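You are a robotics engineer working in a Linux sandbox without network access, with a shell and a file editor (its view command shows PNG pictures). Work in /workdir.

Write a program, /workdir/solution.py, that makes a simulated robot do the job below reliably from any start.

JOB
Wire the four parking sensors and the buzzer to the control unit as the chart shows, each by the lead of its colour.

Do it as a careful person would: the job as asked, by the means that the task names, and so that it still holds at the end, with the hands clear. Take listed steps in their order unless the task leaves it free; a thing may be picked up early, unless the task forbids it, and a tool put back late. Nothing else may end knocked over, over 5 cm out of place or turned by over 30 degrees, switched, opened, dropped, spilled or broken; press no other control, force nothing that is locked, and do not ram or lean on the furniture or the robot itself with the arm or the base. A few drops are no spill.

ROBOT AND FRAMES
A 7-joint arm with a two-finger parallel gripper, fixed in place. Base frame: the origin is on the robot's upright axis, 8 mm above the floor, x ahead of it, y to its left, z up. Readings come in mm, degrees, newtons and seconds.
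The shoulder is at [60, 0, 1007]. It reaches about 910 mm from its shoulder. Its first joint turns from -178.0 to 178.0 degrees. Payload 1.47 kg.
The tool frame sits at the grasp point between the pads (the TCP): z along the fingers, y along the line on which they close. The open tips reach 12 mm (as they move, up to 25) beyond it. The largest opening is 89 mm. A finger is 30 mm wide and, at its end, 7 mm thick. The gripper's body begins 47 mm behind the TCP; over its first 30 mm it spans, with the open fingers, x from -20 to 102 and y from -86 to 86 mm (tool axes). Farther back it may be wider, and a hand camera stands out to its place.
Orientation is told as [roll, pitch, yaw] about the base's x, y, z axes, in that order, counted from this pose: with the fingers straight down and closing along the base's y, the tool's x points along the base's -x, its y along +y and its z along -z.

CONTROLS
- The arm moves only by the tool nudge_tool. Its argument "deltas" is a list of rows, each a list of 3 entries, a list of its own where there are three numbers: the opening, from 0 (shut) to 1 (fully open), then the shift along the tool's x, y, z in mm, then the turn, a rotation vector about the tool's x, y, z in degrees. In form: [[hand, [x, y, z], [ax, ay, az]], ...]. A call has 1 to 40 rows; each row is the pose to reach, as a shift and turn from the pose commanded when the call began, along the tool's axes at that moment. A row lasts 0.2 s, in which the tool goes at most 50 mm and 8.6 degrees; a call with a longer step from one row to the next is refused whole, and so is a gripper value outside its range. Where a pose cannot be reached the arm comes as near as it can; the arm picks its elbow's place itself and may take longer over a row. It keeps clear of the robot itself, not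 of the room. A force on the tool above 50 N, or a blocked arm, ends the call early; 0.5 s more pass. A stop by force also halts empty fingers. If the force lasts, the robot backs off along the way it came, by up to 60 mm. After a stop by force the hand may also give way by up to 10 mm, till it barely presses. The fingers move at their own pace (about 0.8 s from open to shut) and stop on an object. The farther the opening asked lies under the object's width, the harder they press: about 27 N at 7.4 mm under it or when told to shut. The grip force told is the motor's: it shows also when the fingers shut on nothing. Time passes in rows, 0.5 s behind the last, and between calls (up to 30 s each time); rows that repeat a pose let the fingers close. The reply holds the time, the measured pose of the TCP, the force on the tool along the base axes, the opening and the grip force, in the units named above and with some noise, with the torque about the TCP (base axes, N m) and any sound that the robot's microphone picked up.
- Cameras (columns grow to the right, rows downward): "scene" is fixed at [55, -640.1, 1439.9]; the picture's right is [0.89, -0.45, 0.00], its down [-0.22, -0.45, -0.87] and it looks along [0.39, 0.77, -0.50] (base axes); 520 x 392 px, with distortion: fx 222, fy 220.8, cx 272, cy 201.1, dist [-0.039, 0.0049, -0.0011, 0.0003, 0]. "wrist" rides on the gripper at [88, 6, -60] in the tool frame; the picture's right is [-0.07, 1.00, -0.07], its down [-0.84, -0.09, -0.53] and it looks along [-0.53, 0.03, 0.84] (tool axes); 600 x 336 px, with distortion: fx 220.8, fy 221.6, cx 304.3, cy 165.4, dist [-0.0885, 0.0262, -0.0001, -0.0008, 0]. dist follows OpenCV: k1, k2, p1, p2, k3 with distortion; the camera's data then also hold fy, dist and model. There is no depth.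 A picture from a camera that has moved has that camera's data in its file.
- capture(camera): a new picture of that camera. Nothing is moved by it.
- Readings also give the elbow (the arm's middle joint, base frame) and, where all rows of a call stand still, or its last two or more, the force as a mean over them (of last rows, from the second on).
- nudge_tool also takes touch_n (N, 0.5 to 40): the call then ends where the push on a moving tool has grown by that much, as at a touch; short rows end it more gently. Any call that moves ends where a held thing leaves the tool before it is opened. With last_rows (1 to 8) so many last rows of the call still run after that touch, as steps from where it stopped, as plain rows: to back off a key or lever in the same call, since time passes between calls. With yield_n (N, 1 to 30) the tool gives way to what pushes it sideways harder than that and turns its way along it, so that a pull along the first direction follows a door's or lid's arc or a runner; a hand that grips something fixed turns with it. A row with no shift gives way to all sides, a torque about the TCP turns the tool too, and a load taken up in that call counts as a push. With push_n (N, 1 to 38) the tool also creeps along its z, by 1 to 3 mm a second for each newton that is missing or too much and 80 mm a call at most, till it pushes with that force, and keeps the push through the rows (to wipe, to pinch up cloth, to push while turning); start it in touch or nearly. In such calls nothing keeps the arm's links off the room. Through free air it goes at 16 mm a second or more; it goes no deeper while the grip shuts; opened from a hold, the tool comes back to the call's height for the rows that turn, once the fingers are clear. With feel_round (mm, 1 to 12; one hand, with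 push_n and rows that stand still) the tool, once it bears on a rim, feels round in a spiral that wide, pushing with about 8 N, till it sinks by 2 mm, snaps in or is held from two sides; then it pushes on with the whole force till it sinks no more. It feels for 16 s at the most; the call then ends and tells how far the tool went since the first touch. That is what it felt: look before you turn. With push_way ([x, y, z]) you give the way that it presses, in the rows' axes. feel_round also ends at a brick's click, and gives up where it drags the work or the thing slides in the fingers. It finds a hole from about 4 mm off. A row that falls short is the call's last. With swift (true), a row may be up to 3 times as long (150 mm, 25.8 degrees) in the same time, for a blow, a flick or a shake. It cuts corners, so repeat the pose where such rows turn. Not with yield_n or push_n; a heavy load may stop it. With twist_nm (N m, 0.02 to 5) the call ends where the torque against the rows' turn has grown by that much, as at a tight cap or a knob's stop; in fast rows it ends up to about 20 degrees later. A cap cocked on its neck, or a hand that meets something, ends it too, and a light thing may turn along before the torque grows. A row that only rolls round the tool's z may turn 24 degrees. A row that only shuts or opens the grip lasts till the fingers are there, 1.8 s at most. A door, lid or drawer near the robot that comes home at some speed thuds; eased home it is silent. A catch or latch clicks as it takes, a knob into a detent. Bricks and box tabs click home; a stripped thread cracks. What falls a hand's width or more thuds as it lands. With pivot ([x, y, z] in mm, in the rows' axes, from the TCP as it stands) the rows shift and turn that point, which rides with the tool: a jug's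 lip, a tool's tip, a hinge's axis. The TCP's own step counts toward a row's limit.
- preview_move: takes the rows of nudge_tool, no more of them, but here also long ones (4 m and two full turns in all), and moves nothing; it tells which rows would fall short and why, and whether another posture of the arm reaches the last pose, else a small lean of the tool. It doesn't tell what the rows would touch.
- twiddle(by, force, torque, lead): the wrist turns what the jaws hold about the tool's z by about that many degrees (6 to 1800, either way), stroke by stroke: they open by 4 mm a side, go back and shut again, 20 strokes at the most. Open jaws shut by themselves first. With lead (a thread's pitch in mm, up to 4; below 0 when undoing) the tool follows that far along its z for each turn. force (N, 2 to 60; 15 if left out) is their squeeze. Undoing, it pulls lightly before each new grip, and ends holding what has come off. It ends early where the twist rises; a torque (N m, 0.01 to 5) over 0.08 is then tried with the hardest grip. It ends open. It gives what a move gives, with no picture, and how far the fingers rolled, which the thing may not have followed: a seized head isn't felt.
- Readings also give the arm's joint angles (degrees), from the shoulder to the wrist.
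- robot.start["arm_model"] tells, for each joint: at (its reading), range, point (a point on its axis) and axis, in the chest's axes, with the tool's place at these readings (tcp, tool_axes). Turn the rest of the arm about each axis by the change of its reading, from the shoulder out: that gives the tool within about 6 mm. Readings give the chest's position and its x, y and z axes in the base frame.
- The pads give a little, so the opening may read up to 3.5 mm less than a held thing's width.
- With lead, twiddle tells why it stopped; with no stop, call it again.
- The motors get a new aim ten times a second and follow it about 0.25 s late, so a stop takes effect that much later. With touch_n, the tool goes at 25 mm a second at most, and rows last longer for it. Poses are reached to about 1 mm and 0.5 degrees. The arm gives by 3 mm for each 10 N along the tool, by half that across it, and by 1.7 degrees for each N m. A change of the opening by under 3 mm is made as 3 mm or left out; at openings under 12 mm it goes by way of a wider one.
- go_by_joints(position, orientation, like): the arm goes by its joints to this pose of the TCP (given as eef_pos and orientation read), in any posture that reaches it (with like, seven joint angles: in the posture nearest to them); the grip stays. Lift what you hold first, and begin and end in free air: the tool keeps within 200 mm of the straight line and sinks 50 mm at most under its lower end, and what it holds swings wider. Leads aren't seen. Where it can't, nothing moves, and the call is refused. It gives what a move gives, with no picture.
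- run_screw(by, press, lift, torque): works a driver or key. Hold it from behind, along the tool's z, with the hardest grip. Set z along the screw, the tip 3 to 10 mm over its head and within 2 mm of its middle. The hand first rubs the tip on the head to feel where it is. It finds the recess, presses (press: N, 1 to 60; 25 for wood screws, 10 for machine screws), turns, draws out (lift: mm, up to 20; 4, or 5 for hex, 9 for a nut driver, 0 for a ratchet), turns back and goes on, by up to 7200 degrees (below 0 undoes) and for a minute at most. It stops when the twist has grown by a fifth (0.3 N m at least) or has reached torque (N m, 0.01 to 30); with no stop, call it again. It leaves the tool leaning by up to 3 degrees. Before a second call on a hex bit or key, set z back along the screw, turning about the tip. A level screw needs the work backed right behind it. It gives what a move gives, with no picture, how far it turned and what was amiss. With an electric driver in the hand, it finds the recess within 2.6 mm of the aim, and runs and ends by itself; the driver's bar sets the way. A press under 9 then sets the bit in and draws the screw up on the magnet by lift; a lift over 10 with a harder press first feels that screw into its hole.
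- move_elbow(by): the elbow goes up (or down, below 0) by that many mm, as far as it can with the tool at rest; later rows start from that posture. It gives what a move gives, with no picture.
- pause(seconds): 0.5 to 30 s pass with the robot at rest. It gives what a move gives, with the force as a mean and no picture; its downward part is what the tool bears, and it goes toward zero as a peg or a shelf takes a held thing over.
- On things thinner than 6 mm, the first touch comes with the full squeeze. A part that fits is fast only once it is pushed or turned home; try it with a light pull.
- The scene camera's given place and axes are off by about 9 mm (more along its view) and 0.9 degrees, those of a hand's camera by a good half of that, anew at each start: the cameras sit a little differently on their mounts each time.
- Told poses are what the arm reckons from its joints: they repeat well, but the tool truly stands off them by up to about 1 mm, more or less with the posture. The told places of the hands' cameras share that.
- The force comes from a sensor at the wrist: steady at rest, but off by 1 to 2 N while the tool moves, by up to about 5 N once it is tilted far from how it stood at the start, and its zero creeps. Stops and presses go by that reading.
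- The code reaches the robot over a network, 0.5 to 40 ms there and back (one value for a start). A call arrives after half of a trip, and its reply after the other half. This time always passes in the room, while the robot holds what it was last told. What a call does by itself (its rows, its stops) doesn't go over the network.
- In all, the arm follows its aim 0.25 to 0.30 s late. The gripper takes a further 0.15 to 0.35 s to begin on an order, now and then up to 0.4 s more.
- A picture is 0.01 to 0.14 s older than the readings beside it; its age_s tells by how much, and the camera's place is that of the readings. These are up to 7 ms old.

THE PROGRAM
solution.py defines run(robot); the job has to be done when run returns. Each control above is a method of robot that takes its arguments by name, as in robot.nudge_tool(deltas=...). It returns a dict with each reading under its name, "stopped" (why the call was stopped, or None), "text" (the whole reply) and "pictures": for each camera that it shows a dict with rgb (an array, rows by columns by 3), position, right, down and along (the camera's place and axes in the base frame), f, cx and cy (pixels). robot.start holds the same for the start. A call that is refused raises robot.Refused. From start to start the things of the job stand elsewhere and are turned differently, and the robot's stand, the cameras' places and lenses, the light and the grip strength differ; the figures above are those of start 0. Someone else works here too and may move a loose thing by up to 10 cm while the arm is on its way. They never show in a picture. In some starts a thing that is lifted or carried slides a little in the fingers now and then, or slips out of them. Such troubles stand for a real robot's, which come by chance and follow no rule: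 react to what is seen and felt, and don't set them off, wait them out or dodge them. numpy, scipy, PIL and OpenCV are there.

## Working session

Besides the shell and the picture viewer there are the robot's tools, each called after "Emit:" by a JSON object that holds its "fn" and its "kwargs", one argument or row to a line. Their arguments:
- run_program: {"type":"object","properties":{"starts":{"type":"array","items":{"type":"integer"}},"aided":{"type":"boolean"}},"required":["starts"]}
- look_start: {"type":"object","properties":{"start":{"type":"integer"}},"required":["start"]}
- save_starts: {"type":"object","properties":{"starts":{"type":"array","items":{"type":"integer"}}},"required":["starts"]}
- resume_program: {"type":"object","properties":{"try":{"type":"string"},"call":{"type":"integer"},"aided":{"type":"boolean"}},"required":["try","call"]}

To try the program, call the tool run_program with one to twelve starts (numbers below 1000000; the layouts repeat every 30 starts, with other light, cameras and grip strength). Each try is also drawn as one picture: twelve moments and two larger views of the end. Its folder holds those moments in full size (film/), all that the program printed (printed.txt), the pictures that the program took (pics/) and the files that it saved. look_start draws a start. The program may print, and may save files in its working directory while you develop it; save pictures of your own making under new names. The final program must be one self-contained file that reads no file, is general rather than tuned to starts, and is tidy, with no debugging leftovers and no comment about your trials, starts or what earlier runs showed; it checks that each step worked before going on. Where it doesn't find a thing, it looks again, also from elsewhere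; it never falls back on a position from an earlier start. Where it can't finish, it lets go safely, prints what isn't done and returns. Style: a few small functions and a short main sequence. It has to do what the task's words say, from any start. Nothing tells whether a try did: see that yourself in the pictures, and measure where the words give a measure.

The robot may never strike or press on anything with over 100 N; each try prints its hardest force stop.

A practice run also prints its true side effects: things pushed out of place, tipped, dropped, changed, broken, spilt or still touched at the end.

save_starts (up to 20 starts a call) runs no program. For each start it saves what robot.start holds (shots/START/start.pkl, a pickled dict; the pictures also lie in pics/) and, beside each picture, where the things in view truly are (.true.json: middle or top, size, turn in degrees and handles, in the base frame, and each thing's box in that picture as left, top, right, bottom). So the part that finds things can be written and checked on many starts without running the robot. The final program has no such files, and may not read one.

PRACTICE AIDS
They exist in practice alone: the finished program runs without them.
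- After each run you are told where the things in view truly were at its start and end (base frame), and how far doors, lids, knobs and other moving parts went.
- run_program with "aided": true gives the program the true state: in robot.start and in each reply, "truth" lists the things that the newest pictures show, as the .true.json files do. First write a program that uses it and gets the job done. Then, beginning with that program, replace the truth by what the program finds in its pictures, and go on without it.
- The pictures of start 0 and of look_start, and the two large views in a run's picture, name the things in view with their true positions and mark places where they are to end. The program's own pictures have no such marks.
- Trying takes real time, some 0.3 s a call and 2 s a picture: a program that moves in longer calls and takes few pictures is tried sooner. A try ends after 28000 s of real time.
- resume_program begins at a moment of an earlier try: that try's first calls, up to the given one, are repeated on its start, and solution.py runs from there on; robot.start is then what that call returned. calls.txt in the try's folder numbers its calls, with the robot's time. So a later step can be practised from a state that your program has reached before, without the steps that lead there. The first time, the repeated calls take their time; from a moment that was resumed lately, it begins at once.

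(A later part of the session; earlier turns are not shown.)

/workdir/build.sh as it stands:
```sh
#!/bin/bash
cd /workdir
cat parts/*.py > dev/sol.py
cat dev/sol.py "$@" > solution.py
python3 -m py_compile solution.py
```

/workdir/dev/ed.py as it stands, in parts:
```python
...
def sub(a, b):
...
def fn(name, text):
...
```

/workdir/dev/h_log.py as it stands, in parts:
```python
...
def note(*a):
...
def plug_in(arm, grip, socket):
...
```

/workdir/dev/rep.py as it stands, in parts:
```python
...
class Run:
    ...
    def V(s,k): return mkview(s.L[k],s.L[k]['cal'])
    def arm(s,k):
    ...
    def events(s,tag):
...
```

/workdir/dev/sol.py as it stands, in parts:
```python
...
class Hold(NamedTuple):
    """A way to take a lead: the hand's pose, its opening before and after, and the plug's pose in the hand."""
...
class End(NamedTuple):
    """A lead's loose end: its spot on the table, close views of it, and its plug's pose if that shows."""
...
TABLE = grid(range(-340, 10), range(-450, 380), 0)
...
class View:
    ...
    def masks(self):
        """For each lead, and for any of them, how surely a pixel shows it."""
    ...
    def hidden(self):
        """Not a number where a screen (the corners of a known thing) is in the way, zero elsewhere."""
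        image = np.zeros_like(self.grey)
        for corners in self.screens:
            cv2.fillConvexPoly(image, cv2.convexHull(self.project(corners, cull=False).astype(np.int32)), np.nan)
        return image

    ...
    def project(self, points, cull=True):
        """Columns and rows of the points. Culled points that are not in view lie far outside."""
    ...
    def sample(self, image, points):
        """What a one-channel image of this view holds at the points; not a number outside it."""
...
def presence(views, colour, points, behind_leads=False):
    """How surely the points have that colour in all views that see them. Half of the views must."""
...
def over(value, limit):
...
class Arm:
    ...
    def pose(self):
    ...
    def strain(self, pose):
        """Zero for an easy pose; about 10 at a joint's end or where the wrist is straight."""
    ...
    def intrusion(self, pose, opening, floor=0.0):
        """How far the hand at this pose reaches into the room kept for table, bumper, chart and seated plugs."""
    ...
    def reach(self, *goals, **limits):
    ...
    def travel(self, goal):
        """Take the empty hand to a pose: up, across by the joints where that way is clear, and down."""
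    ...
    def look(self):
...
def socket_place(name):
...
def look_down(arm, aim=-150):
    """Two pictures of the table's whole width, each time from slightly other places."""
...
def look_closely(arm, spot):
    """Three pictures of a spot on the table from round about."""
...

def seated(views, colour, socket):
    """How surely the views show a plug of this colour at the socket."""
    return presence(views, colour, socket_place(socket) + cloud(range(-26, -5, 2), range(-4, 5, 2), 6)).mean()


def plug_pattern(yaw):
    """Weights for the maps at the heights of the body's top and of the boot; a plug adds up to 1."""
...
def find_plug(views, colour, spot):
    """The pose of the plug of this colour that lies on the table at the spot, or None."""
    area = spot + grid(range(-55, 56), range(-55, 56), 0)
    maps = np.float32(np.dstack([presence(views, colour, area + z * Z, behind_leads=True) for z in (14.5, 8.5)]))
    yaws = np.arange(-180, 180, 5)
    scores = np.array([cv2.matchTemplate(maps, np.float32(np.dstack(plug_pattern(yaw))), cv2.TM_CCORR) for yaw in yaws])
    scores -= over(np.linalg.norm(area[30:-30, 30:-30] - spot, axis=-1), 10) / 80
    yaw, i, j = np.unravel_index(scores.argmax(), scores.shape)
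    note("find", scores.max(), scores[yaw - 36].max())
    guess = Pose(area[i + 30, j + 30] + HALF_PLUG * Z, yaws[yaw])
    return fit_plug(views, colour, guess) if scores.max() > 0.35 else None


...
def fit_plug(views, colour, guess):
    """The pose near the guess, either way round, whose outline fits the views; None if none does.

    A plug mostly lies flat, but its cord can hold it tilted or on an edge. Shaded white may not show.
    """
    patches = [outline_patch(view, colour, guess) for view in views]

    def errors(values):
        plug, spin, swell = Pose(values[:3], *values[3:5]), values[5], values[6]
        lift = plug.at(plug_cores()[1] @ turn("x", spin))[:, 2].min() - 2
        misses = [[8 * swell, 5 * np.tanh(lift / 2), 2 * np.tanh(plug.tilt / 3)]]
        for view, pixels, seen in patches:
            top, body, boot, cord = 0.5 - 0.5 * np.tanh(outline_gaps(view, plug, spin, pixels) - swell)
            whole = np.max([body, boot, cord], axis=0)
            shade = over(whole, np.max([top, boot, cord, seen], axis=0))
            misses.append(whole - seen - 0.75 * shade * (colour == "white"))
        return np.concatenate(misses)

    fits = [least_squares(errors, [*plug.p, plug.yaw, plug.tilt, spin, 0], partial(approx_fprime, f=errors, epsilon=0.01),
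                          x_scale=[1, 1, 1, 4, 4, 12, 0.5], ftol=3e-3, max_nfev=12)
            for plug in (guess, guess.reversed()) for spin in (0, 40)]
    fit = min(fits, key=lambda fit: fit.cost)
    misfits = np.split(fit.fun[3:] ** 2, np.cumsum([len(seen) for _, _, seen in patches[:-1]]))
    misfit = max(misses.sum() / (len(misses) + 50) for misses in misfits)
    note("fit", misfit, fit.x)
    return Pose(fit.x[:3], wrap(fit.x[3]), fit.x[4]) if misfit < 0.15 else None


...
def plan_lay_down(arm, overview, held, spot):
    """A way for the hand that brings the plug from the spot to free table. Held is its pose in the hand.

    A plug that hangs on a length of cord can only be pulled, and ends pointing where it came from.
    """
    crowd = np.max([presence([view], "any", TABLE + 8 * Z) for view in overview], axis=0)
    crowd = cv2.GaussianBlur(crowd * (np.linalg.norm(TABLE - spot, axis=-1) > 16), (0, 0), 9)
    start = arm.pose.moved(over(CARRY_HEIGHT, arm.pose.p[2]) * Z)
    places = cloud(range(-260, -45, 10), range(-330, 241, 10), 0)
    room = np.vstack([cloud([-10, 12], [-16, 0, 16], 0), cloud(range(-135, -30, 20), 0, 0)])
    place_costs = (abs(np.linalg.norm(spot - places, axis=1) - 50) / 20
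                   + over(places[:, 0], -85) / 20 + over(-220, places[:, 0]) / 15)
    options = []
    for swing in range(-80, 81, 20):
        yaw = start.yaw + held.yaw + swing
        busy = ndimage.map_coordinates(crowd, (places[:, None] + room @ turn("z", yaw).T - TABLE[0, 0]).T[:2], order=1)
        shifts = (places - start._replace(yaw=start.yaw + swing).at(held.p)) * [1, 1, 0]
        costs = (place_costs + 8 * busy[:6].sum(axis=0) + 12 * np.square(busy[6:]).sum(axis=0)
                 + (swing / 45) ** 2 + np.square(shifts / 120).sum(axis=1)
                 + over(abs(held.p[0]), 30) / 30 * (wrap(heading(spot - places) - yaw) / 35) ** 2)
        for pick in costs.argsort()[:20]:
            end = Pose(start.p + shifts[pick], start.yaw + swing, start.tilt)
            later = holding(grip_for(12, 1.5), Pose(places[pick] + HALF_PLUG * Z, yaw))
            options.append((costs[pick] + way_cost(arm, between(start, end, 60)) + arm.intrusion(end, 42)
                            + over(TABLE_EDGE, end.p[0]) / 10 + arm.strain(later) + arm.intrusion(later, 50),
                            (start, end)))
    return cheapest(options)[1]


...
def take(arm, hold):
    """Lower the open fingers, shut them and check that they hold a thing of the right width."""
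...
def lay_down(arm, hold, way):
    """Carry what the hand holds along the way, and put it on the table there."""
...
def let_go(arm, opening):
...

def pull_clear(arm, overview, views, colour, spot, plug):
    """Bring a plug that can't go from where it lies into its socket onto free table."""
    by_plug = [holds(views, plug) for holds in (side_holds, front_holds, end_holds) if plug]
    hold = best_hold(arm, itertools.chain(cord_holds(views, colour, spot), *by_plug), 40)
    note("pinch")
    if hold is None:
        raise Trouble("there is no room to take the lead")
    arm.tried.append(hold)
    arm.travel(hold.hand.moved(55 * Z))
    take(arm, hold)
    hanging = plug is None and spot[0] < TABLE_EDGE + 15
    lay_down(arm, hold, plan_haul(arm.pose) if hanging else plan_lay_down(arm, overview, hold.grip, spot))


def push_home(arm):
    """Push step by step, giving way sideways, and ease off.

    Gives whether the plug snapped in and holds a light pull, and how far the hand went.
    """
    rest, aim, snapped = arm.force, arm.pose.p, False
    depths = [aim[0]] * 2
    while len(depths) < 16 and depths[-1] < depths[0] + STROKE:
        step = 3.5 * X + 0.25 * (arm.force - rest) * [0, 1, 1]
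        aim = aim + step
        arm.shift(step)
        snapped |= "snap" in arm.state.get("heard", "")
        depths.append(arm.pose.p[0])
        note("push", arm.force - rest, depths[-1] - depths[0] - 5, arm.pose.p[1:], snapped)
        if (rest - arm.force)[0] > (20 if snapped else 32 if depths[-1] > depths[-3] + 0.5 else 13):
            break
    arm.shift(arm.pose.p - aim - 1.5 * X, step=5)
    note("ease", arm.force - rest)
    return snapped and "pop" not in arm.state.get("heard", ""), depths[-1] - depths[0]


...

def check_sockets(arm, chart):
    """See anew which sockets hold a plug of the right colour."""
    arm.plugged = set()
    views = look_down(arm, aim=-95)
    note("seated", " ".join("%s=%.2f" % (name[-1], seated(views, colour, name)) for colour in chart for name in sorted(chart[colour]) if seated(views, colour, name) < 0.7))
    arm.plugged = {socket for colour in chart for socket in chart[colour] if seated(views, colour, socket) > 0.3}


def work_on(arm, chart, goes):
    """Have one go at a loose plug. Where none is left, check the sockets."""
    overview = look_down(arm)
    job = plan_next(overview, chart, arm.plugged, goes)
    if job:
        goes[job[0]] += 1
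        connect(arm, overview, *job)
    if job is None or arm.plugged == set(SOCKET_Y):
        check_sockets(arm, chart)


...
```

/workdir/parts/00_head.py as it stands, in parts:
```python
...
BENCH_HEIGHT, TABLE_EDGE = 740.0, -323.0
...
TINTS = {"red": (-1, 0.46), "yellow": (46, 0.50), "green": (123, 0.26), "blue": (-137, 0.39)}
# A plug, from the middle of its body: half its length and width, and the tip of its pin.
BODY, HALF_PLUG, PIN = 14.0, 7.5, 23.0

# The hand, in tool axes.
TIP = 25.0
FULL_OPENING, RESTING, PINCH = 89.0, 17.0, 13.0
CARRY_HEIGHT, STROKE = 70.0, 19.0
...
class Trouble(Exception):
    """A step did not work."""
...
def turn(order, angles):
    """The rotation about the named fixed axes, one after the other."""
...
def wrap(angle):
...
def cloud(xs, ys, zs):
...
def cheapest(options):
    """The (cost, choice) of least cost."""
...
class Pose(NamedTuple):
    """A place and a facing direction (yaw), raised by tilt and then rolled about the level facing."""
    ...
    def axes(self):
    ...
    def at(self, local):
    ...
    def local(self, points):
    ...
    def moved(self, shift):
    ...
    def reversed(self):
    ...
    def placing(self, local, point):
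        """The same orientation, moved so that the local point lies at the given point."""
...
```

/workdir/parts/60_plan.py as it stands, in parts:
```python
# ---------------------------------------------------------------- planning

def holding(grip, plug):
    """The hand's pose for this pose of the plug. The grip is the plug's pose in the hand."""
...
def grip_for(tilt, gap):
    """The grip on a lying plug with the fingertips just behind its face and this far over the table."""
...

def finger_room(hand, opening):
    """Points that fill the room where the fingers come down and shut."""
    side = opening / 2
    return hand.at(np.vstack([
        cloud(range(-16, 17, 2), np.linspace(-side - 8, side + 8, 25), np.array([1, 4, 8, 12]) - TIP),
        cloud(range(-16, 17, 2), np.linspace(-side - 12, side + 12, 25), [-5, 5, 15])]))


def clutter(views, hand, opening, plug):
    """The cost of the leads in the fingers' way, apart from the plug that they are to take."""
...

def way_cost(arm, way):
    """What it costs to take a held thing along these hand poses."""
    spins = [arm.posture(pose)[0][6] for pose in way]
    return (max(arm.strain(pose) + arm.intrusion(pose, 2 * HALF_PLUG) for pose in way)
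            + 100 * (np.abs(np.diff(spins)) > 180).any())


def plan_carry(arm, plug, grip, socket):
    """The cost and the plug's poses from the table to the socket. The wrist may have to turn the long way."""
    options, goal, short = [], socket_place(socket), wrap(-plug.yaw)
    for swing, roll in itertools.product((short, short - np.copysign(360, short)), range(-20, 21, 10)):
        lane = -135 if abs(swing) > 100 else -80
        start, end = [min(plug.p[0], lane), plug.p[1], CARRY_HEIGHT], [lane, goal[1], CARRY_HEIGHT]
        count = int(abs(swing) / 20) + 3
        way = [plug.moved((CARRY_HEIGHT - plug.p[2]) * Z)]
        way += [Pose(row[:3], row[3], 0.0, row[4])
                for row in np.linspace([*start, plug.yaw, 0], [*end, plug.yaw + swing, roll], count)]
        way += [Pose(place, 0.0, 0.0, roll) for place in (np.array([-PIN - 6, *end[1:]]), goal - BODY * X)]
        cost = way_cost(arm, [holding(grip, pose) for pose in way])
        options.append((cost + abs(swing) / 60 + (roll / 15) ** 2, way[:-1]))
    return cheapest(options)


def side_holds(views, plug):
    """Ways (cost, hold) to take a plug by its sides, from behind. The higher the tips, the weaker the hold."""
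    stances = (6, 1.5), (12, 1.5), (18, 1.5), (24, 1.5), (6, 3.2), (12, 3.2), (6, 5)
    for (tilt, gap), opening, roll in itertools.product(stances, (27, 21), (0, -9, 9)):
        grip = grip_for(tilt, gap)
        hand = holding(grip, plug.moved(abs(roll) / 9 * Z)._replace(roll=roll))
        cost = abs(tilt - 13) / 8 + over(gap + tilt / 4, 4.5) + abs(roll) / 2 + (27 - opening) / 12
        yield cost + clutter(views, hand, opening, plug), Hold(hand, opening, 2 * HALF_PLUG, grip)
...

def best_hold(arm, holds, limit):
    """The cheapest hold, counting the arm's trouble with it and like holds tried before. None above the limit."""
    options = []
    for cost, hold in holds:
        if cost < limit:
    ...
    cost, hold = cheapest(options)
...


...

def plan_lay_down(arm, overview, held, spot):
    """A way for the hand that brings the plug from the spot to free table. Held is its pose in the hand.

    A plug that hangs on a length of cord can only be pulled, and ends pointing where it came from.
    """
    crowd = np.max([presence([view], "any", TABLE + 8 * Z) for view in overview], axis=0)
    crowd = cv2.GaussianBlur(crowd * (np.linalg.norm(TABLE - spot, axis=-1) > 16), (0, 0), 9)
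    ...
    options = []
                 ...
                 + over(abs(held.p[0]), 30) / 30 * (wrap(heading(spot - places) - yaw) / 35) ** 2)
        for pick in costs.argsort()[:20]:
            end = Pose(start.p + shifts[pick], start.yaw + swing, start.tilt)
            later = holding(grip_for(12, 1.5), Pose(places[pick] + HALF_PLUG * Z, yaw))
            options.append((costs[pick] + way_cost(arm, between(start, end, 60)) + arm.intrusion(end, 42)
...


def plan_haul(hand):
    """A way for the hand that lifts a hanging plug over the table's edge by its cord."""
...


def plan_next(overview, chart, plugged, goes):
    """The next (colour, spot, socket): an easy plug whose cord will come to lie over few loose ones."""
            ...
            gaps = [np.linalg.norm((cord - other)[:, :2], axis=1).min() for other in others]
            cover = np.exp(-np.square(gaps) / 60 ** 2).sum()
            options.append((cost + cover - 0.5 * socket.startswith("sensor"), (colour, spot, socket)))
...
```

```bash
cd /workdir/dev; python3 - <<'E'
from ed import *
sub('''            cv2.fillConvexPoly(image, cv2.convexHull(self.project(corners, cull=False).astype(np.int32)), np.nan)''','''            if self.project(corners).max() > 0:
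                cv2.fillConvexPoly(image, cv2.convexHull(self.project(corners, cull=False).astype(np.int32)), np.nan)''')
E
python3 - <<'E'
import re
s=open('/workdir/parts/60_plan.py').read()
def get(n): return re.search(r'def %s\(.*?(?=\n\n\ndef |\Z)'%n,s,re.S)[0].rstrip('\n')+'\n\n\n'
new='''# ---------------------------------------------------------------- ways to hold a lead

'''+get('holding')+'''def grip_for(plug, lean, gap=1.5):
    """The grip with the hand leaning back from the plug, its tips just behind the face and this far over the table."""
    hand = plug._replace(tilt=plug.tilt + lean).placing([15, 0, -TIP], plug.at([BODY - 3, 0, 0]))
    lowest = hand.at(cloud([-15, 15], [-12, 12], -TIP))[:, 2].min()
    hand = hand.moved(max(gap - lowest, -4) * plug.axes[:, 2])
    return Pose(hand.local(plug.p), 0.0, -lean)


'''+get('finger_room')+'''def clutter(end, hand, opening):
    """The cost of the leads in the fingers' way, apart from the plug that they are to take."""
    points = finger_room(hand, opening)
    beside = abs(end.plug.local(points)[:, 1]) > HALF_PLUG + 3.5
    above = end.plug.at(cloud(range(-16, 17, 2), range(-8, 9, 2), [9, 14, 19]))
    foreign = sum(presence(end.views, colour, above) for colour in [*TINTS, "white"] if colour != end.colour)
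    return 3 * np.sqrt(over(np.r_[presence(end.views, "any", points[beside]), foreign], 0.4).sum())


def side_holds(end):
    """Ways (cost, hold) to take a plug by its sides, from behind. The higher the tips, the weaker the hold."""
    stances = (6, 1.5), (12, 1.5), (18, 1.5), (24, 1.5), (6, 3.2), (12, 3.2), (6, 5), (12, 5)
    for (lean, gap), opening, roll in itertools.product(stances, (27, 22), (0, -9, 9)):
        plug = end.plug._replace(roll=roll)
        grip = grip_for(plug, lean, gap)
        hand = holding(grip, plug)
        cost = abs(lean - 13) / 8 + 1.2 * over(-23, grip.p[2]) + abs(roll) / 2 + (27 - opening) / 8 + gap / 20
        yield cost + clutter(end, hand, opening), Hold(hand, opening, 2 * HALF_PLUG, grip)


def front_holds(end):
    """Ways (cost, hold) to take a plug by its sides, with the camera over its pin."""
    for cost, hold in side_holds(end._replace(plug=end.plug.reversed())):
        yield cost, hold._replace(grip=hold.grip.reversed())


def end_holds(end):
    """Ways (cost, hold) to take a plug crosswise, by its end faces above the pin."""
    plug = end.plug
    for side, tilt, along in itertools.product((-102, -90, -78, 78, 90, 102), (14, 19, 24), (-8, -4, 0, 4, 8)):
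        hand = Pose(plug.p, plug.yaw + side, tilt, -np.sign(side) * plug.tilt)
        hand = hand.placing([along, 0, -TIP], plug.at(2.5 * Z))
        cost = 2 + abs(abs(side) - 90) / 3 + abs(along) / 4 + (24 - tilt) * (3 + abs(along)) / 10
        grip = Pose(hand.local(plug.p), -np.sign(side) * 90)
        yield cost + clutter(end, hand, 42), Hold(hand, 42, 2 * BODY, grip)


def cord_places(end):
    """Poses along the lead's cord, facing its end, with the length to that end and how clearly each shows."""
    table = TABLE[::2, ::2]
    cord = np.max([presence(end.views, end.colour, table + z * Z) - z / 200 for z in range(3, 46, 7)], axis=0)
    ridge = cv2.GaussianBlur(cord, (0, 0), 0.75)
    length = np.float32(8 * np.linalg.norm(table - end.spot, axis=-1))
    toll = np.float32(16 - 14 * ((ndimage.maximum_filter(ridge, 5) > 0.2) | (length < 8 * PIN)))
    for shape in (cv2.MORPH_CROSS, cv2.MORPH_RECT) * 100:
        length = np.minimum(length, cv2.erode(length, cv2.getStructuringElement(shape, (3, 3))) + toll)
    yaws = np.arange(0, 180, 10)
    lines = np.array([cloud(range(-7, 8, 2), 0, 0) @ turn("z", yaw).T for yaw in yaws])[..., :2]
    crest = ridge > np.maximum(0.9 * ndimage.maximum_filter(ridge, 3), 0.3)
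    for cell in np.argwhere(crest & (length > 36) & (length < 330) & (table[..., 0] > TABLE_EDGE))[::3]:
        along = ndimage.map_coordinates(cord, (cell + lines).T, order=1).mean(axis=0)
        behind, ahead = ndimage.map_coordinates(length, (cell + lines[along.argmax(), [2, -3]]).T, order=1)
        yield Pose(table[tuple(cell)], yaws[along.argmax()] + 180 * (ahead > behind)), length[tuple(cell)], along.max()


def cord_holds(end):
    """Ways (cost, hold) to take a lead by its cord, best near its end."""
    for place, length, clearness in cord_places(end):
        room = finger_room(place.moved(TIP * Z), PINCH)
        foreign = over(presence(end.views, "any", room) - presence(end.views, end.colour, room), 0.4).sum()
        cost = 3 + 2.5 * np.sqrt(foreign) + 40 * over(0.5, clearness) + length / 25
        for back, tilt in itertools.product((0, 180), (0, 12)):
            hand = Pose(place.p, place.yaw + back, tilt).placing([-tilt, 0, -TIP], place.p + (0.5 + tilt / 24) * Z)
            yield cost + tilt / 3, Hold(hand, PINCH, 4, Pose(length * turn("z", back) @ X, back))


'''+get('best_hold')+'''# ---------------------------------------------------------------- planning

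'''+get('way_cost')+'''def plan_carry(arm, plug, grip, socket):
    """The cost and the plug's poses from the table to the socket. The wrist may have to turn the long way."""
    options, goal, short = [], socket_place(socket), wrap(-plug.yaw)
    for swing, roll in itertools.product((short, short - np.copysign(360, short)), range(-20, 21, 10)):
        lane = -135 if abs(swing) > 100 else -80
        start = [min(plug.p[0], lane), plug.p[1], CARRY_HEIGHT, plug.yaw, 0, 0]
        end = [lane, goal[1], CARRY_HEIGHT, plug.yaw + swing, 0, roll]
        way = [plug.moved((CARRY_HEIGHT - plug.p[2]) * Z)]
        way += [Pose(row[:3], *row[3:]) for row in np.linspace(start, end, int(abs(swing) / 20) + 3)]
        way += [Pose(place, 0.0, 0.0, roll) for place in (np.array([-PIN - 6, *end[1:3]]), goal - BODY * X)]
        cost = way_cost(arm, [holding(grip, pose) for pose in way])
        options.append((cost + abs(swing) / 60 + (roll / 15) ** 2, way[:-1]))
    return cheapest(options)


def plan_grasp(arm, end, socket, limit=14):
    """The best hold with which the plug can go straight into the socket, or None."""
    carry = cache(lambda lean: plan_carry(arm, end.plug, grip_for(end.plug, lean), socket)[0])
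    holds = ((cost + 0.3 * carry(-hold.grip.tilt), hold) for cost, hold in side_holds(end) if cost < limit)
    return best_hold(arm, holds, limit)


'''+get('plan_lay_down').replace('def plan_lay_down(arm, overview, held, spot):','def plan_lay_down(arm, overview, held, spot, anchors):').replace('''came from.
''','''came from.
    Anchors are the places where the lead is plugged in already.
''').replace('''        for pick in costs''','''        costs += sum(over(np.linalg.norm(start.p + shifts - anchor, axis=1), CORD - abs(held.p[0])) for anchor in anchors)
        for pick in costs''').replace('''later = holding(grip_for(12, 1.5), Pose(places[pick] + HALF_PLUG * Z, yaw))''','''plug = Pose(places[pick] + HALF_PLUG * Z, yaw)
            later = holding(grip_for(plug, 12), plug)''')+get('plan_haul')+get('plan_next').replace('''            cover = np.exp(-np.square(gaps) / 60 ** 2).sum()''','''            gaps += 3 * [1.3 * np.linalg.norm((socket_place(socket) - 20 * X - other)[:2]) for other in others]
            cover = np.exp(-np.square(gaps) / 60 ** 2).sum()''')
open('/workdir/parts/60_plan.py','w').write(new)
E
python3 - <<'E'
from ed import *
sub('''BODY, HALF_PLUG, PIN = 14.0, 7.5, 23.0
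''','''BODY, HALF_PLUG, PIN = 14.0, 7.5, 23.0
CORD = 540.0
''')
fn('pick_up','''
def pick_up(arm, end, socket):
    """From just over the plug, look at it once more, and take it. Gives the hold as it came out."""
    views = [*end.views, arm.look()]
    plug = fit_plug(views, end.colour, end.plug)
    unchanged = plug and abs(wrap(plug.yaw - end.plug.yaw)) < 20
    hold = unchanged and plan_grasp(arm, end._replace(views=views, plug=plug), socket, limit=20)
    note("hover", 1.0, plug)
    if not hold:
        raise Trouble("the plug does not lie as it seemed")
    take(arm, hold)
    return hold._replace(grip=hold.grip._replace(p=arm.pose.local(plug.p) * [1, 0, 1]))
''')
fn('pull_clear','''
def take_anyhow(arm, end):
    """Take a lead whose plug can't go from where it lies into its socket. Gives the hold."""
    ways = (cord_holds, side_holds, front_holds, end_holds) if end.plug else (cord_holds,)
    hold = best_hold(arm, itertools.chain(*(holds(end) for holds in ways)), 45)
    note("pinch")
    if hold is None:
        raise Trouble("there is no room to take the lead")
    arm.tried.append(hold)
    arm.travel(hold.hand.moved(55 * Z))
    take(arm, hold)
    return hold
''')
fn('connect','''
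def connect(arm, overview, chart, colour, spot, socket):
    """One go at the plug at the spot: into its socket, or else onto free table."""
    views = look_closely(arm, spot)
    end = End(colour, spot, views, find_plug(views, colour, spot))
    note("CONNECT", colour, socket, spot, end.plug)
    hold = end.plug and plan_grasp(arm, end, socket)
    if hold:
        try:
            arm.travel(hold.hand.moved(55 * Z))
            hold = pick_up(arm, end, socket)
        finally:
            arm.tried.append(hold)
        carry(arm, hold, socket)
        if plug_in(arm, hold.grip, socket):
            arm.plugged.add(socket)
            let_go(arm, 23)
            return
    else:
        hold = take_anyhow(arm, end)
    if end.plug is None and spot[0] < TABLE_EDGE + 15:
        lay_down(arm, hold, plan_haul(arm.pose))
    else:
        anchors = [socket_place(name) for name in chart[colour] & arm.plugged]
        lay_down(arm, hold, plan_lay_down(arm, overview, hold.grip, spot, anchors))
''')
sub('''def push_home(arm):''','''def carry(arm, hold, socket):
    """Bring the held plug to just over and before the socket."""
    plug = hold.hand._replace(p=hold.hand.at(hold.grip.p), tilt=hold.hand.tilt + hold.grip.tilt)
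    cost, way = plan_carry(arm, plug, hold.grip, socket)
    note("carry", cost, way[-2].yaw - way[0].yaw, way[-1].roll)
    arm.reach(*(holding(hold.grip, pose) for pose in way), touch_n=10)


def push_home(arm):''')
fn('check_sockets','''
def check_sockets(arm, chart):
    """Strike off the plugged sockets that do not show a plug of their colour."""
    plugged, arm.plugged = arm.plugged, set()
    try:
        views = look_down(arm, aim=-95)
    finally:
        arm.plugged = plugged
    note("seated", " ".join("%s=%.2f" % (name[-1], seated(views, colour, name)) for colour in chart for name in sorted(chart[colour]) if seated(views, colour, name) < 0.7))
    arm.plugged &= {socket for colour in chart for socket in chart[colour] if seated(views, colour, socket) > 0.3}
''')
fn('check_sockets','''
def check_sockets(arm, chart):
    """Strike off the plugged sockets that do not show a plug of their colour."""
    views = look_down(arm, aim=-95)
    note("seated", " ".join("%s=%.2f" % (name[-1], seated(views, colour, name)) for colour in chart for name in sorted(chart[colour]) if seated(views, colour, name) < 0.7))
    arm.plugged &= {socket for colour in chart for socket in chart[colour] if seated(views, colour, socket) > 0.3}
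''')
fn('seated','''
def seated(views, colour, socket):
    """How surely the views show a plug of this colour at the socket."""
    points = socket_place(socket) + cloud(range(-26, -5, 2), range(-4, 5, 2), 6)
    return np.nan_to_num(np.fmin.reduce([view.sample(view.masks[colour], points) for view in views])).mean()
''')
E
cd ..; ./build.sh dev/h_log.py; cd dev; sed -i 's/r\[4\]>11/r[4]>13/' t30.py; (python3 t30.py 018 > o1.txt 2>&1 &  python3 t30.py 020 > o2.txt 2>&1; wait); tail -22 o1.txt | sed 's/_start/-/'; tail -28 o2.txt | sed 's/_start/-/'
cat > t31.py <<'E'
from rep import *
np.set_printoptions(precision=0,suppress=True,linewidth=200)
N={}; sol.note=lambda t,*a: N.__setitem__(t,a)
for n,k in (('020_start23',62),('020_start23',48),('020_start5',121),('020_start5',75),('020_start23',153),('020_start5',32),('020_start8',61)):
    R=Run(n); e=dict(R.events('CONNECT'))[k]; V=[R.V(j) for j in (k-2,k-1,k)]; a=R.arm(k); t=time.time(); end=End(e[1],e[3],V,find_plug(V,e[1],e[3]))
    h=end.plug and plan_grasp(a,end,e[2]); kind='direct'
    if not h: kind='move'; h=best_hold(a,itertools.chain(*(f(end) for f in ((cord_holds, side_holds, front_holds, end_holds) if end.plug else (cord_holds,)))),450)
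    print(n,k,kind,'%.1f'%N['hold'][0],h.hand.p,np.array(h.hand[1:]),h.width,h.grip.p,h.grip.tilt,'%.1fs'%(time.time()-t),'%.0f %.0f'%(a.strain(h.hand),a.intrusion(h.hand,h.opening)),a.shoulder)
E
python3 t31.py
```

```text
hover 018-12 39 red [-0.6 -0.2 -2.5  7.6 11.5] 0.12
off 018-12 124 yellow -21 [ 2.   0.2  1.7 12.4 12.7] 0.56
off 018-9 39 red 0 [-0.1  2.3 -2.1  0.3 14.6] 0.79
hover 018-9 39 red None 0.16
92 [ 0.4  0.1 -0.5  0.5  1.8] [1.2 0.8 1.2 0.8 4. ] [ 2.   2.3  2.3 12.4 14.6]
64 [ 0.4  0.1 -0.5  0.1  1.8] [1.1 0.7 1.  1.3 2.4] [ 1.7  1.3  2.5  7.6 11.5]
263.1524953842163
off 020-5 75 white 0 [-0.7  3.1 -2.6  0.4  4. ] 0.62
none 020-5 92 blue False 0.35 0.23
none 020-5 97 blue False 0.37 0.22
off 020-8 99 white -2 [  81.4 -127.9  -17.3   11.3   15. ] 0.38
139 [ 0.3  0.  -0.2  0.3  1.5] [1.3 1.  1.  1.9 1.5] [ 81.4 127.9  17.3  11.3  15. ]
96 [ 0.4 -0.  -0.2  0.2  1.7] [1.2 1.  1.1 1.7 2.3] [2.  2.1 1.8 2.4 8. ]
328.652640581131
020_start23 62 move 19.0 [-38. 162.  30.] [ 3. 24. -1.] 28.0 [  7.   0. -27.] 0.0 2.9s 0 1 [-517. -347.  268.]
020_start23 48 direct 0.6 [-74.  15.  30.] [-81.  24.   0.] 15.0 [  4.  -0. -23.] -12 1.8s 0 0 [-517. -347.  268.]
020_start5 121 direct 0.3 [-136.  -58.   30.] [-22.  -2.   0.] 15.0 [  5.  -0. -19.] -12 1.9s 0 0 [-535. -357.  263.]
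020_start5 75 direct 11.7 [-139.  -12.   29.] [-63.  12.   0.] 15.0 [  5.  -0. -21.] -12 1.8s 0 0 [-535. -357.  263.]
020_start23 153 direct 10.1 [-159. -118.   28.] [83.  6.  0.] 15.0 [  4.   0. -21.] -6 1.7s 0 0 [-517. -347.  268.]
020_start5 32 move 5.0 [-64.  26.  25.] [290.   0.   0.] 4 [50.  0.  0.] 0.0 2.2s 0 0 [-535. -357.  263.]
020_start8 61 move 5.8 [-80.  38.  26.] [340.   0.   0.] 4 [60.  0.  0.] 0.0 0.4s 0 0 [-531. -342.  266.]
```

```bash
cd /workdir/dev; cat > stat.py <<'E'
import glob,re,sys,collections
D=collections.defaultdict(list)
for f in sorted(glob.glob('/workdir/runs/%s*/log.txt'%sys.argv[1])):
    for g in open(f).read().split(' CONNECT ')[1:]:
        h=re.findall(r' hold (\S+) \(<.*?\[(\S+) (\S+) (\S+)\]> (\S+) (\S+)\)',g)
        if not h: continue
        c=float(h[-1][0]); w=float(h[-1][5])
        res='W' if ' width ' in g else 'B' if 'way' in g or 'came down' in g else 'S' if 'held thing' in g else 'H' if 'seemed' in g else 'T' if 'TROUBLE' in g else 'M' if 'MISS' in g and ' lay ' in g else 'm' if 'MISS' in g else '.'
        kind='direct' if ' pinch' not in g else {4:'cord',28:'end'}.get(w,'side')+('' if w==15 or w==14 else h[-1][2][:2])
        D[kind,min(int(c//3)*3,15)].append(res)
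for k in sorted({k[0] for k in D}): print(k,*['| %d: %s'%(c,' '.join('%d%s'%(n,r) for r,n in sorted(collections.Counter(D[kk,c]).items()))) for kk,c in sorted(D) if kk==k])
E
python3 stat.py '0[12][80]'; python3 - <<'E'
from ed import *
sub("if misfit < 0.15 else None","if misfit < 0.13 else None"); sub("if scores.max() > 0.35 else None","if scores.max() > 0.42 else None")
sub('''    start = arm.pose.moved(over(CARRY_HEIGHT, arm.pose.p[2]) * Z)
''','''    back = arm.pose.moved(16 * Z - over(arm.pose.p[0], -65) * X)
    start = back.moved(over(CARRY_HEIGHT, back.p[2]) * Z)
''')
sub("(start, end)))","(back, start, end)))")
sub("socket, limit=14)","socket, limit=11)"); sub("socket, limit=20)","socket, limit=17)")
sub("connect(arm, overview, *job)","connect(arm, overview, chart, *job)")
E
cd ..; ./build.sh dev/h_log.py; python3 -m pyflakes dev/sol.py 2>&1 | grep -v "'note'" | head
```

```text
cord0. | 3: 20. 5B 5T 1W | 6: 7. 3B 1T 1W | 9: 2. 2B | 12: 1. 1B | 15: 13T
direct | 0: 96. 6B 8M 1T 2W 1m | 3: 19. 2B 2M 1S | 6: 11. 2B 5M 1S 1T 2W 1m | 9: 7. 1W | 12: 4. 1B 1H 1M | 15: 1. 1H 1W
end14 | 0: 1. | 3: 3. | 6: 1. 3W | 9: 1W | 12: 1W
end19 | 3: 1W | 15: 1. 2S
end24 | 0: 9. 2W | 3: 8. 1B 3W | 15: 1. 1W
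side | 0: 2. 1W | 9: 1. | 15: 1B
python3.13: No module named pyflakes
```

Emit:
{"fn": "run_program", "kwargs": {
  "starts": [5,23,10,11,12,13,14,16],
  "aided": true
}}

```text
start 5: the program ran to its end; ended at 1074 s after 630 calls; force stops 0; side effects: none; picture: runs/021_start5/film.png
truly, at the start (base frame, mm): red lead middle [410.0, 619.0, 747.0]; red plug middle [398.0, 472.0, 751.0], turned -114.0 degrees; red plug middle [428.0, 460.0, 751.0], turned 112.0 degrees; yellow lead middle [512.0, 488.0, 746.0]; yellow plug middle [550.0, 319.0, 751.0], turned -157.0 degrees; yellow plug middle [549.0, 358.0, 751.0], turned -8.0 degrees; green lead middle [573.0, 123.0, 746.0]; green plug middle [498.0, 251.0, 751.0], turned -98.0 degrees; green plug middle [551.0, 283.0, 751.0], turned 47.0 degrees; blue lead middle [362.0, 189.0, 746.0]; blue plug middle [310.0, 364.0, 751.0], turned 143.0 degrees; blue plug middle [412.0, 321.0, 751.0], turned -121.0 degrees; white lead middle [359.0, 502.0, 746.0]; white plug middle [365.0, 365.0, 751.0], turned -96.0 degrees; white plug middle [456.0, 363.0, 751.0], turned 22.0 degrees
truly, at the end (base frame, mm): red lead middle [448.0, 508.0, 760.0]; red plug middle [554.0, 654.0, 788.0], turned -87.0 degrees; red plug middle [565.0, 412.0, 788.0], turned -175.0 degrees; yellow lead middle [428.0, 445.0, 761.0]; yellow plug middle [560.0, 535.0, 788.0], turned -91.0 degrees; yellow plug middle [568.0, 348.0, 788.0], turned -77.0 degrees; green lead middle [466.0, 290.0, 765.0]; green plug middle [577.0, 135.0, 788.0], turned 90.0 degrees; green plug middle [564.0, 444.0, 789.0], turned -173.0 degrees; blue lead middle [459.0, 172.0, 764.0]; blue plug middle [569.0, 315.0, 788.0],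 turned 93.0 degrees; blue plug middle [583.0, 15.0, 788.0], turned 88.0 degrees; white lead middle [423.0, 288.0, 760.0]; white plug middle [573.0, 225.0, 788.0], turned 141.0 degrees; white plug middle [566.0, 380.0, 788.0], turned 178.0 degrees
clock 1073 {'CONNECT': 16, 'pinch': 6, 'lay': 6, 'MISS': 2} 1200 s 82 cpu 226 MB

start 23: the program ran to its end; ended at 1140 s after 677 calls; force stops 0; side effects: none; picture: runs/021_start23/film.png
truly, at the start (base frame, mm): red lead middle [773.0, 173.0, 742.0]; red plug middle [644.0, 52.0, 746.0], turned -107.0 degrees; red plug middle [765.0, 19.0, 746.0], turned -56.0 degrees; yellow lead middle [755.0, 32.0, 758.0]; yellow plug middle [613.0, -27.0, 746.0], turned -115.0 degrees; yellow plug middle [661.0, -84.0, 746.0], turned 113.0 degrees; green lead middle [453.0, -255.0, 741.0]; green plug middle [544.0, -128.0, 746.0], turned -6.0 degrees; green plug middle [576.0, -154.0, 746.0], turned -86.0 degrees; blue lead middle [297.0, -92.0, 740.0]; blue plug middle [451.0, -49.0, 746.0], turned -74.0 degrees; blue plug middle [457.0, -92.0, 746.0], turned -76.0 degrees; white lead middle [608.0, 115.0, 741.0]; white plug middle [436.0, 53.0, 746.0], turned 73.0 degrees; white plug middle [503.0, 35.0, 746.0], turned 114.0 degrees
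truly, at the end (base frame, mm): red lead middle [677.0, 108.0, 756.0]; red plug middle [853.0, 106.0, 783.0], turned -135.0 degrees; red plug middle [687.0, -70.0, 783.0], turned 85.0 degrees; yellow lead middle [664.0, 48.0, 757.0]; yellow plug middle [770.0, 19.0, 783.0], turned 155.0 degrees; yellow plug middle [642.0, -117.0, 782.0], turned 48.0 degrees; green lead middle [515.0, -64.0, 753.0]; green plug middle [496.0, -272.0, 783.0], turned 43.0 degrees; green plug middle [708.0, -47.0, 783.0], turned -103.0 degrees; blue lead middle [444.0, -169.0, 760.0]; blue plug middle [620.0, -140.0, 783.0], turned -45.0 degrees; blue plug middle [413.0, -359.0, 783.0], turned 42.0 degrees; white lead middle [514.0, -32.0, 757.0]; white plug middle [558.0, -206.0, 783.0], turned 136.0 degrees; white plug middle [664.0, -94.0, 783.0], turned 116.0 degrees
clock 1139 {'CONNECT': 18, 'pinch': 7, 'lay': 7, 'TROUBLE': 2} 1250 s 93 cpu 224 MB

start 10: the program ran to its end; ended at 1119 s after 657 calls; force stops 0; side effects: none; picture: runs/021_start10/film.png
truly, at the start (base frame, mm): red lead middle [554.0, -7.0, 748.0]; red plug middle [516.0, -136.0, 751.0], turned -67.0 degrees; red plug middle [556.0, -180.0, 751.0], turned -95.0 degrees; yellow lead middle [606.0, 37.0, 747.0]; yellow plug middle [569.0, -118.0, 751.0], turned -96.0 degrees; yellow plug middle [610.0, -124.0, 751.0], turned 85.0 degrees; green lead middle [568.0, -382.0, 746.0]; green plug middle [551.0, -226.0, 751.0], turned 50.0 degrees; green plug middle [608.0, -226.0, 751.0], turned -161.0 degrees; blue lead middle [499.0, -440.0, 747.0]; blue plug middle [398.0, -321.0, 751.0], turned -25.0 degrees; blue plug middle [513.0, -267.0, 751.0], turned -55.0 degrees; white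 lead middle [461.0, -70.0, 746.0]; white plug middle [354.0, -194.0, 751.0], turned -95.0 degrees; white plug middle [409.0, -207.0, 751.0], turned -48.0 degrees
truly, at the end (base frame, mm): red lead middle [524.0, -14.0, 759.0]; red plug middle [651.0, 103.0, 788.0], turned 93.0 degrees; red plug middle [642.0, -140.0, 788.0], turned -94.0 degrees; yellow lead middle [560.0, -62.0, 763.0]; yellow plug middle [647.0, -17.0, 788.0], turned 92.0 degrees; yellow plug middle [639.0, -204.0, 789.0], turned -12.0 degrees; green lead middle [556.0, -285.0, 762.0]; green plug middle [631.0, -417.0, 788.0], turned -20.0 degrees; green plug middle [643.0, -108.0, 789.0], turned 96.0 degrees; blue lead middle [498.0, -383.0, 760.0]; blue plug middle [638.0, -236.0, 788.0], turned -158.0 degrees; blue plug middle [627.0, -536.0, 788.0], turned -94.0 degrees; white lead middle [580.0, -257.0, 759.0]; white plug middle [641.0, -171.0, 788.0], turned -103.0 degrees; white plug middle [635.0, -327.0, 788.0], turned -37.0 degrees
clock 1118 {'CONNECT': 17, 'TROUBLE': 1, 'pinch': 6, 'lay': 6, 'MISS': 1} 1276 s 87 cpu 225 MB

start 11: the program ran to its end; ended at 844 s after 519 calls; force stops 0; side effects: none; picture: runs/021_start11/film.png
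truly, at the start (base frame, mm): red lead middle [468.0, 534.0, 740.0]; red plug middle [385.0, 406.0, 744.0], turned -146.0 degrees; red plug middle [439.0, 379.0, 744.0], turned -137.0 degrees; yellow lead middle [484.0, 476.0, 739.0]; yellow plug middle [460.0, 327.0, 744.0], turned 32.0 degrees; yellow plug middle [499.0, 314.0, 744.0], turned 104.0 degrees; green lead middle [453.0, 52.0, 741.0]; green plug middle [456.0, 229.0, 744.0], turned -100.0 degrees; green plug middle [525.0, 177.0, 744.0], turned -167.0 degrees; blue lead middle [424.0, 68.0, 739.0]; blue plug middle [362.0, 220.0, 744.0], turned -136.0 degrees; blue plug middle [416.0, 218.0, 744.0], turned 131.0 degrees; white lead middle [241.0, 428.0, 739.0]; white plug middle [258.0, 267.0, 744.0], turned 162.0 degrees; white plug middle [353.0, 309.0, 744.0], turned -106.0 degrees
truly, at the end (base frame, mm): red lead middle [379.0, 448.0, 753.0]; red plug middle [529.0, 335.0, 781.0], turned 160.0 degrees; red plug middle [511.0, 577.0, 781.0], turned -88.0 degrees; yellow lead middle [391.0, 363.0, 752.0]; yellow plug middle [520.0, 458.0, 781.0], turned 158.0 degrees; yellow plug middle [534.0, 271.0, 781.0], turned -130.0 degrees; green lead middle [498.0, 176.0, 761.0]; green plug middle [550.0, 59.0, 781.0], turned 92.0 degrees; green plug middle [527.0, 367.0, 782.0], turned -151.0 degrees; blue lead middle [451.0, 87.0, 767.0]; blue plug middle [536.0, 239.0, 782.0], turned -173.0 degrees; blue plug middle [558.0, -61.0, 782.0], turned 99.0 degrees; white lead middle [385.0, 222.0, 753.0]; white plug middle [543.0, 148.0, 781.0], turned 104.0 degrees; white plug middle [531.0, 303.0, 781.0], turned 127.0 degrees
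clock 843 {'CONNECT': 11, 'MISS': 1, 'pinch': 1, 'lay': 1} 923 s 58 cpu 225 MB

start 12: the program ran to its end; ended at 1632 s after 992 calls; force stops 0; side effects: none; picture: runs/021_start12/film.png
truly, at the start (base frame, mm): red lead middle [686.0, 74.0, 743.0]; red plug middle [569.0, 3.0, 748.0], turned 125.0 degrees; red plug middle [544.0, -26.0, 748.0], turned -62.0 degrees; yellow lead middle [602.0, -121.0, 766.0]; yellow plug middle [638.0, -105.0, 749.0], turned 125.0 degrees; yellow plug middle [627.0, -149.0, 748.0], turned -45.0 degrees; green lead middle [291.0, -390.0, 743.0]; green plug middle [393.0, -259.0, 748.0], turned -136.0 degrees; green plug middle [435.0, -329.0, 748.0], turned 179.0 degrees; blue lead middle [305.0, -173.0, 743.0]; blue plug middle [472.0, -70.0, 748.0], turned 73.0 degrees; blue plug middle [434.0, -200.0, 748.0], turned 147.0 degrees; white lead middle [517.0, 52.0, 743.0]; white plug middle [371.0, -11.0, 748.0], turned -164.0 degrees; white plug middle [387.0, -32.0, 748.0], turned -103.0 degrees
truly, at the end (base frame, mm): red lead middle [558.0, -70.0, 759.0]; red plug middle [759.0, -36.0, 786.0], turned 127.0 degrees; red plug middle [582.0, -202.0, 785.0], turned 113.0 degrees; yellow lead middle [558.0, -161.0, 766.0]; yellow plug middle [672.0, -118.0, 786.0], turned -137.0 degrees; yellow plug middle [535.0, -246.0, 786.0], turned 44.0 degrees; green lead middle [416.0, -254.0, 766.0]; green plug middle [379.0, -390.0, 785.0], turned 33.0 degrees; green plug middle [606.0, -180.0, 786.0], turned -60.0 degrees; blue lead middle [344.0, -295.0, 767.0]; blue plug middle [512.0, -268.0, 786.0], turned -140.0 degrees; blue plug middle [293.0, -473.0, 785.0], turned -30.0 degrees;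 white lead middle [473.0, -152.0, 765.0]; white plug middle [559.0, -224.0, 786.0], turned 87.0 degrees; white plug middle [446.0, -330.0, 786.0], turned 43.0 degrees
clock 1631 {'TROUBLE': 14, 'CONNECT': 27, 'pinch': 17, 'lay': 14} 1862 s 154 cpu 225 MB

start 13: the program ran to its end; ended at 1080 s after 658 calls; force stops 0; side effects: none; picture: runs/021_start13/film.png
truly, at the start (base frame, mm): red lead middle [525.0, -389.0, 745.0]; red plug middle [378.0, -319.0, 749.0], turned 167.0 degrees; red plug middle [372.0, -360.0, 749.0], turned 168.0 degrees; yellow lead middle [443.0, -368.0, 744.0]; yellow plug middle [297.0, -431.0, 748.0], turned -78.0 degrees; yellow plug middle [318.0, -467.0, 748.0], turned -154.0 degrees; green lead middle [-33.0, -460.0, 744.0]; green plug middle [134.0, -451.0, 748.0], turned -157.0 degrees; green plug middle [104.0, -485.0, 748.0], turned -119.0 degrees; blue lead middle [24.0, -271.0, 744.0]; blue plug middle [214.0, -275.0, 748.0], turned 18.0 degrees; blue plug middle [126.0, -342.0, 748.0], turned -155.0 degrees; white lead middle [414.0, -244.0, 744.0]; white plug middle [271.0, -319.0, 748.0], turned 71.0 degrees; white plug middle [298.0, -351.0, 748.0], turned 36.0 degrees
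truly, at the end (base frame, mm): red lead middle [441.0, -346.0, 759.0]; red plug middle [332.0, -496.0, 786.0], turned 80.0 degrees; red plug middle [575.0, -482.0, 786.0], turned 59.0 degrees; yellow lead middle [354.0, -356.0, 757.0]; yellow plug middle [455.0, -489.0, 786.0], turned 41.0 degrees; yellow plug middle [268.0, -499.0, 786.0], turned 9.0 degrees; green lead middle [188.0, -477.0, 782.0]; green plug middle [56.0, -510.0, 786.0], turned 0.0 degrees; green plug middle [364.0, -494.0, 786.0], turned 124.0 degrees; blue lead middle [73.0, -373.0, 757.0]; blue plug middle [236.0, -501.0, 786.0], turned 3.0 degrees; blue plug middle [-64.0, -517.0, 786.0], turned -172.0 degrees; white lead middle [210.0, -349.0, 758.0]; white plug middle [146.0, -506.0, 786.0], turned 10.0 degrees; white plug middle [300.0, -497.0, 786.0], turned 113.0 degrees
clock 1079 {'REFUSED': 5, 'CONNECT': 17, 'pinch': 7, 'TROUBLE': 4, 'lay': 5} 1111 s 89 cpu 223 MB

start 14: the program ran to its end; ended at 1071 s after 647 calls; force stops 0; side effects: none; picture: runs/021_start14/film.png
truly, at the start (base frame, mm): red lead middle [646.0, -16.0, 747.0]; red plug middle [499.0, -96.0, 749.0], turned -118.0 degrees; red plug middle [535.0, -118.0, 749.0], turned -150.0 degrees; yellow lead middle [610.0, -85.0, 745.0]; yellow plug middle [521.0, -217.0, 749.0], turned 166.0 degrees; yellow plug middle [558.0, -237.0, 749.0], turned 150.0 degrees; green lead middle [349.0, -310.0, 744.0]; green plug middle [422.0, -168.0, 749.0], turned -70.0 degrees; green plug middle [457.0, -192.0, 749.0], turned 82.0 degrees; blue lead middle [203.0, -393.0, 745.0]; blue plug middle [306.0, -265.0, 749.0], turned 17.0 degrees; blue plug middle [341.0, -318.0, 749.0], turned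 -137.0 degrees; white lead middle [673.0, 30.0, 745.0]; white plug middle [506.0, 14.0, 749.0], turned 131.0 degrees; white plug middle [532.0, -21.0, 750.0], turned 180.0 degrees
truly, at the end (base frame, mm): red lead middle [566.0, -100.0, 761.0]; red plug middle [578.0, -248.0, 786.0], turned 103.0 degrees; red plug middle [768.0, -97.0, 786.0], turned 113.0 degrees; yellow lead middle [562.0, -131.0, 757.0]; yellow plug middle [674.0, -172.0, 786.0], turned 124.0 degrees; yellow plug middle [528.0, -288.0, 786.0], turned 169.0 degrees; green lead middle [424.0, -231.0, 763.0]; green plug middle [603.0, -228.0, 787.0], turned 171.0 degrees; green plug middle [361.0, -420.0, 786.0], turned 31.0 degrees; blue lead middle [322.0, -310.0, 762.0]; blue plug middle [502.0, -308.0, 786.0], turned -58.0 degrees; blue plug middle [267.0, -494.0, 786.0], turned 35.0 degrees; white lead middle [504.0, -183.0, 764.0]; white plug middle [431.0, -364.0, 786.0], turned -142.0 degrees; white plug middle [553.0, -268.0, 786.0], turned 88.0 degrees
clock 1070 {'CONNECT': 17, 'pinch': 6, 'lay': 5, 'MISS': 1, 'TROUBLE': 2, 'REFUSED': 1} 1329 s 82 cpu 225 MB

start 16: the program ran to its end; ended at 814 s after 507 calls; force stops 0; side effects: none; picture: runs/021_start16/film.png
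truly, at the start (base frame, mm): red lead middle [433.0, 130.0, 742.0]; red plug middle [500.0, -5.0, 746.0], turned 9.0 degrees; red plug middle [448.0, -30.0, 746.0], turned -44.0 degrees; yellow lead middle [560.0, 50.0, 743.0]; yellow plug middle [534.0, -76.0, 746.0], turned 80.0 degrees; yellow plug middle [561.0, -109.0, 747.0], turned -90.0 degrees; green lead middle [608.0, -426.0, 741.0]; green plug middle [535.0, -316.0, 746.0], turned -87.0 degrees; green plug middle [593.0, -246.0, 746.0], turned 131.0 degrees; blue lead middle [481.0, -399.0, 741.0]; blue plug middle [404.0, -257.0, 746.0], turned -64.0 degrees; blue plug middle [475.0, -238.0, 746.0], turned -21.0 degrees; white lead middle [395.0, 46.0, 742.0]; white plug middle [390.0, -114.0, 746.0], turned 119.0 degrees; white plug middle [432.0, -108.0, 746.0], turned -51.0 degrees
truly, at the end (base frame, mm): red lead middle [499.0, 15.0, 758.0]; red plug middle [616.0, 153.0, 783.0], turned 93.0 degrees; red plug middle [614.0, -89.0, 783.0], turned 90.0 degrees; yellow lead middle [480.0, -60.0, 754.0]; yellow plug middle [615.0, 33.0, 783.0], turned 96.0 degrees; yellow plug middle [614.0, -153.0, 783.0], turned 93.0 degrees; green lead middle [502.0, -212.0, 756.0]; green plug middle [613.0, -366.0, 783.0], turned 42.0 degrees; green plug middle [615.0, -58.0, 783.0], turned 82.0 degrees; blue lead middle [479.0, -341.0, 753.0]; blue plug middle [614.0, -185.0, 783.0], turned 7.0 degrees; blue plug middle [613.0, -486.0, 783.0], turned -88.0 degrees; white lead middle [500.0, -141.0, 767.0]; white plug middle [614.0, -277.0, 783.0], turned -92.0 degrees; white plug middle [614.0, -122.0, 783.0], turned 93.0 degrees
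clock 813 {'CONNECT': 12, 'pinch': 2, 'lay': 2} 896 s 60 cpu 223 MB
```

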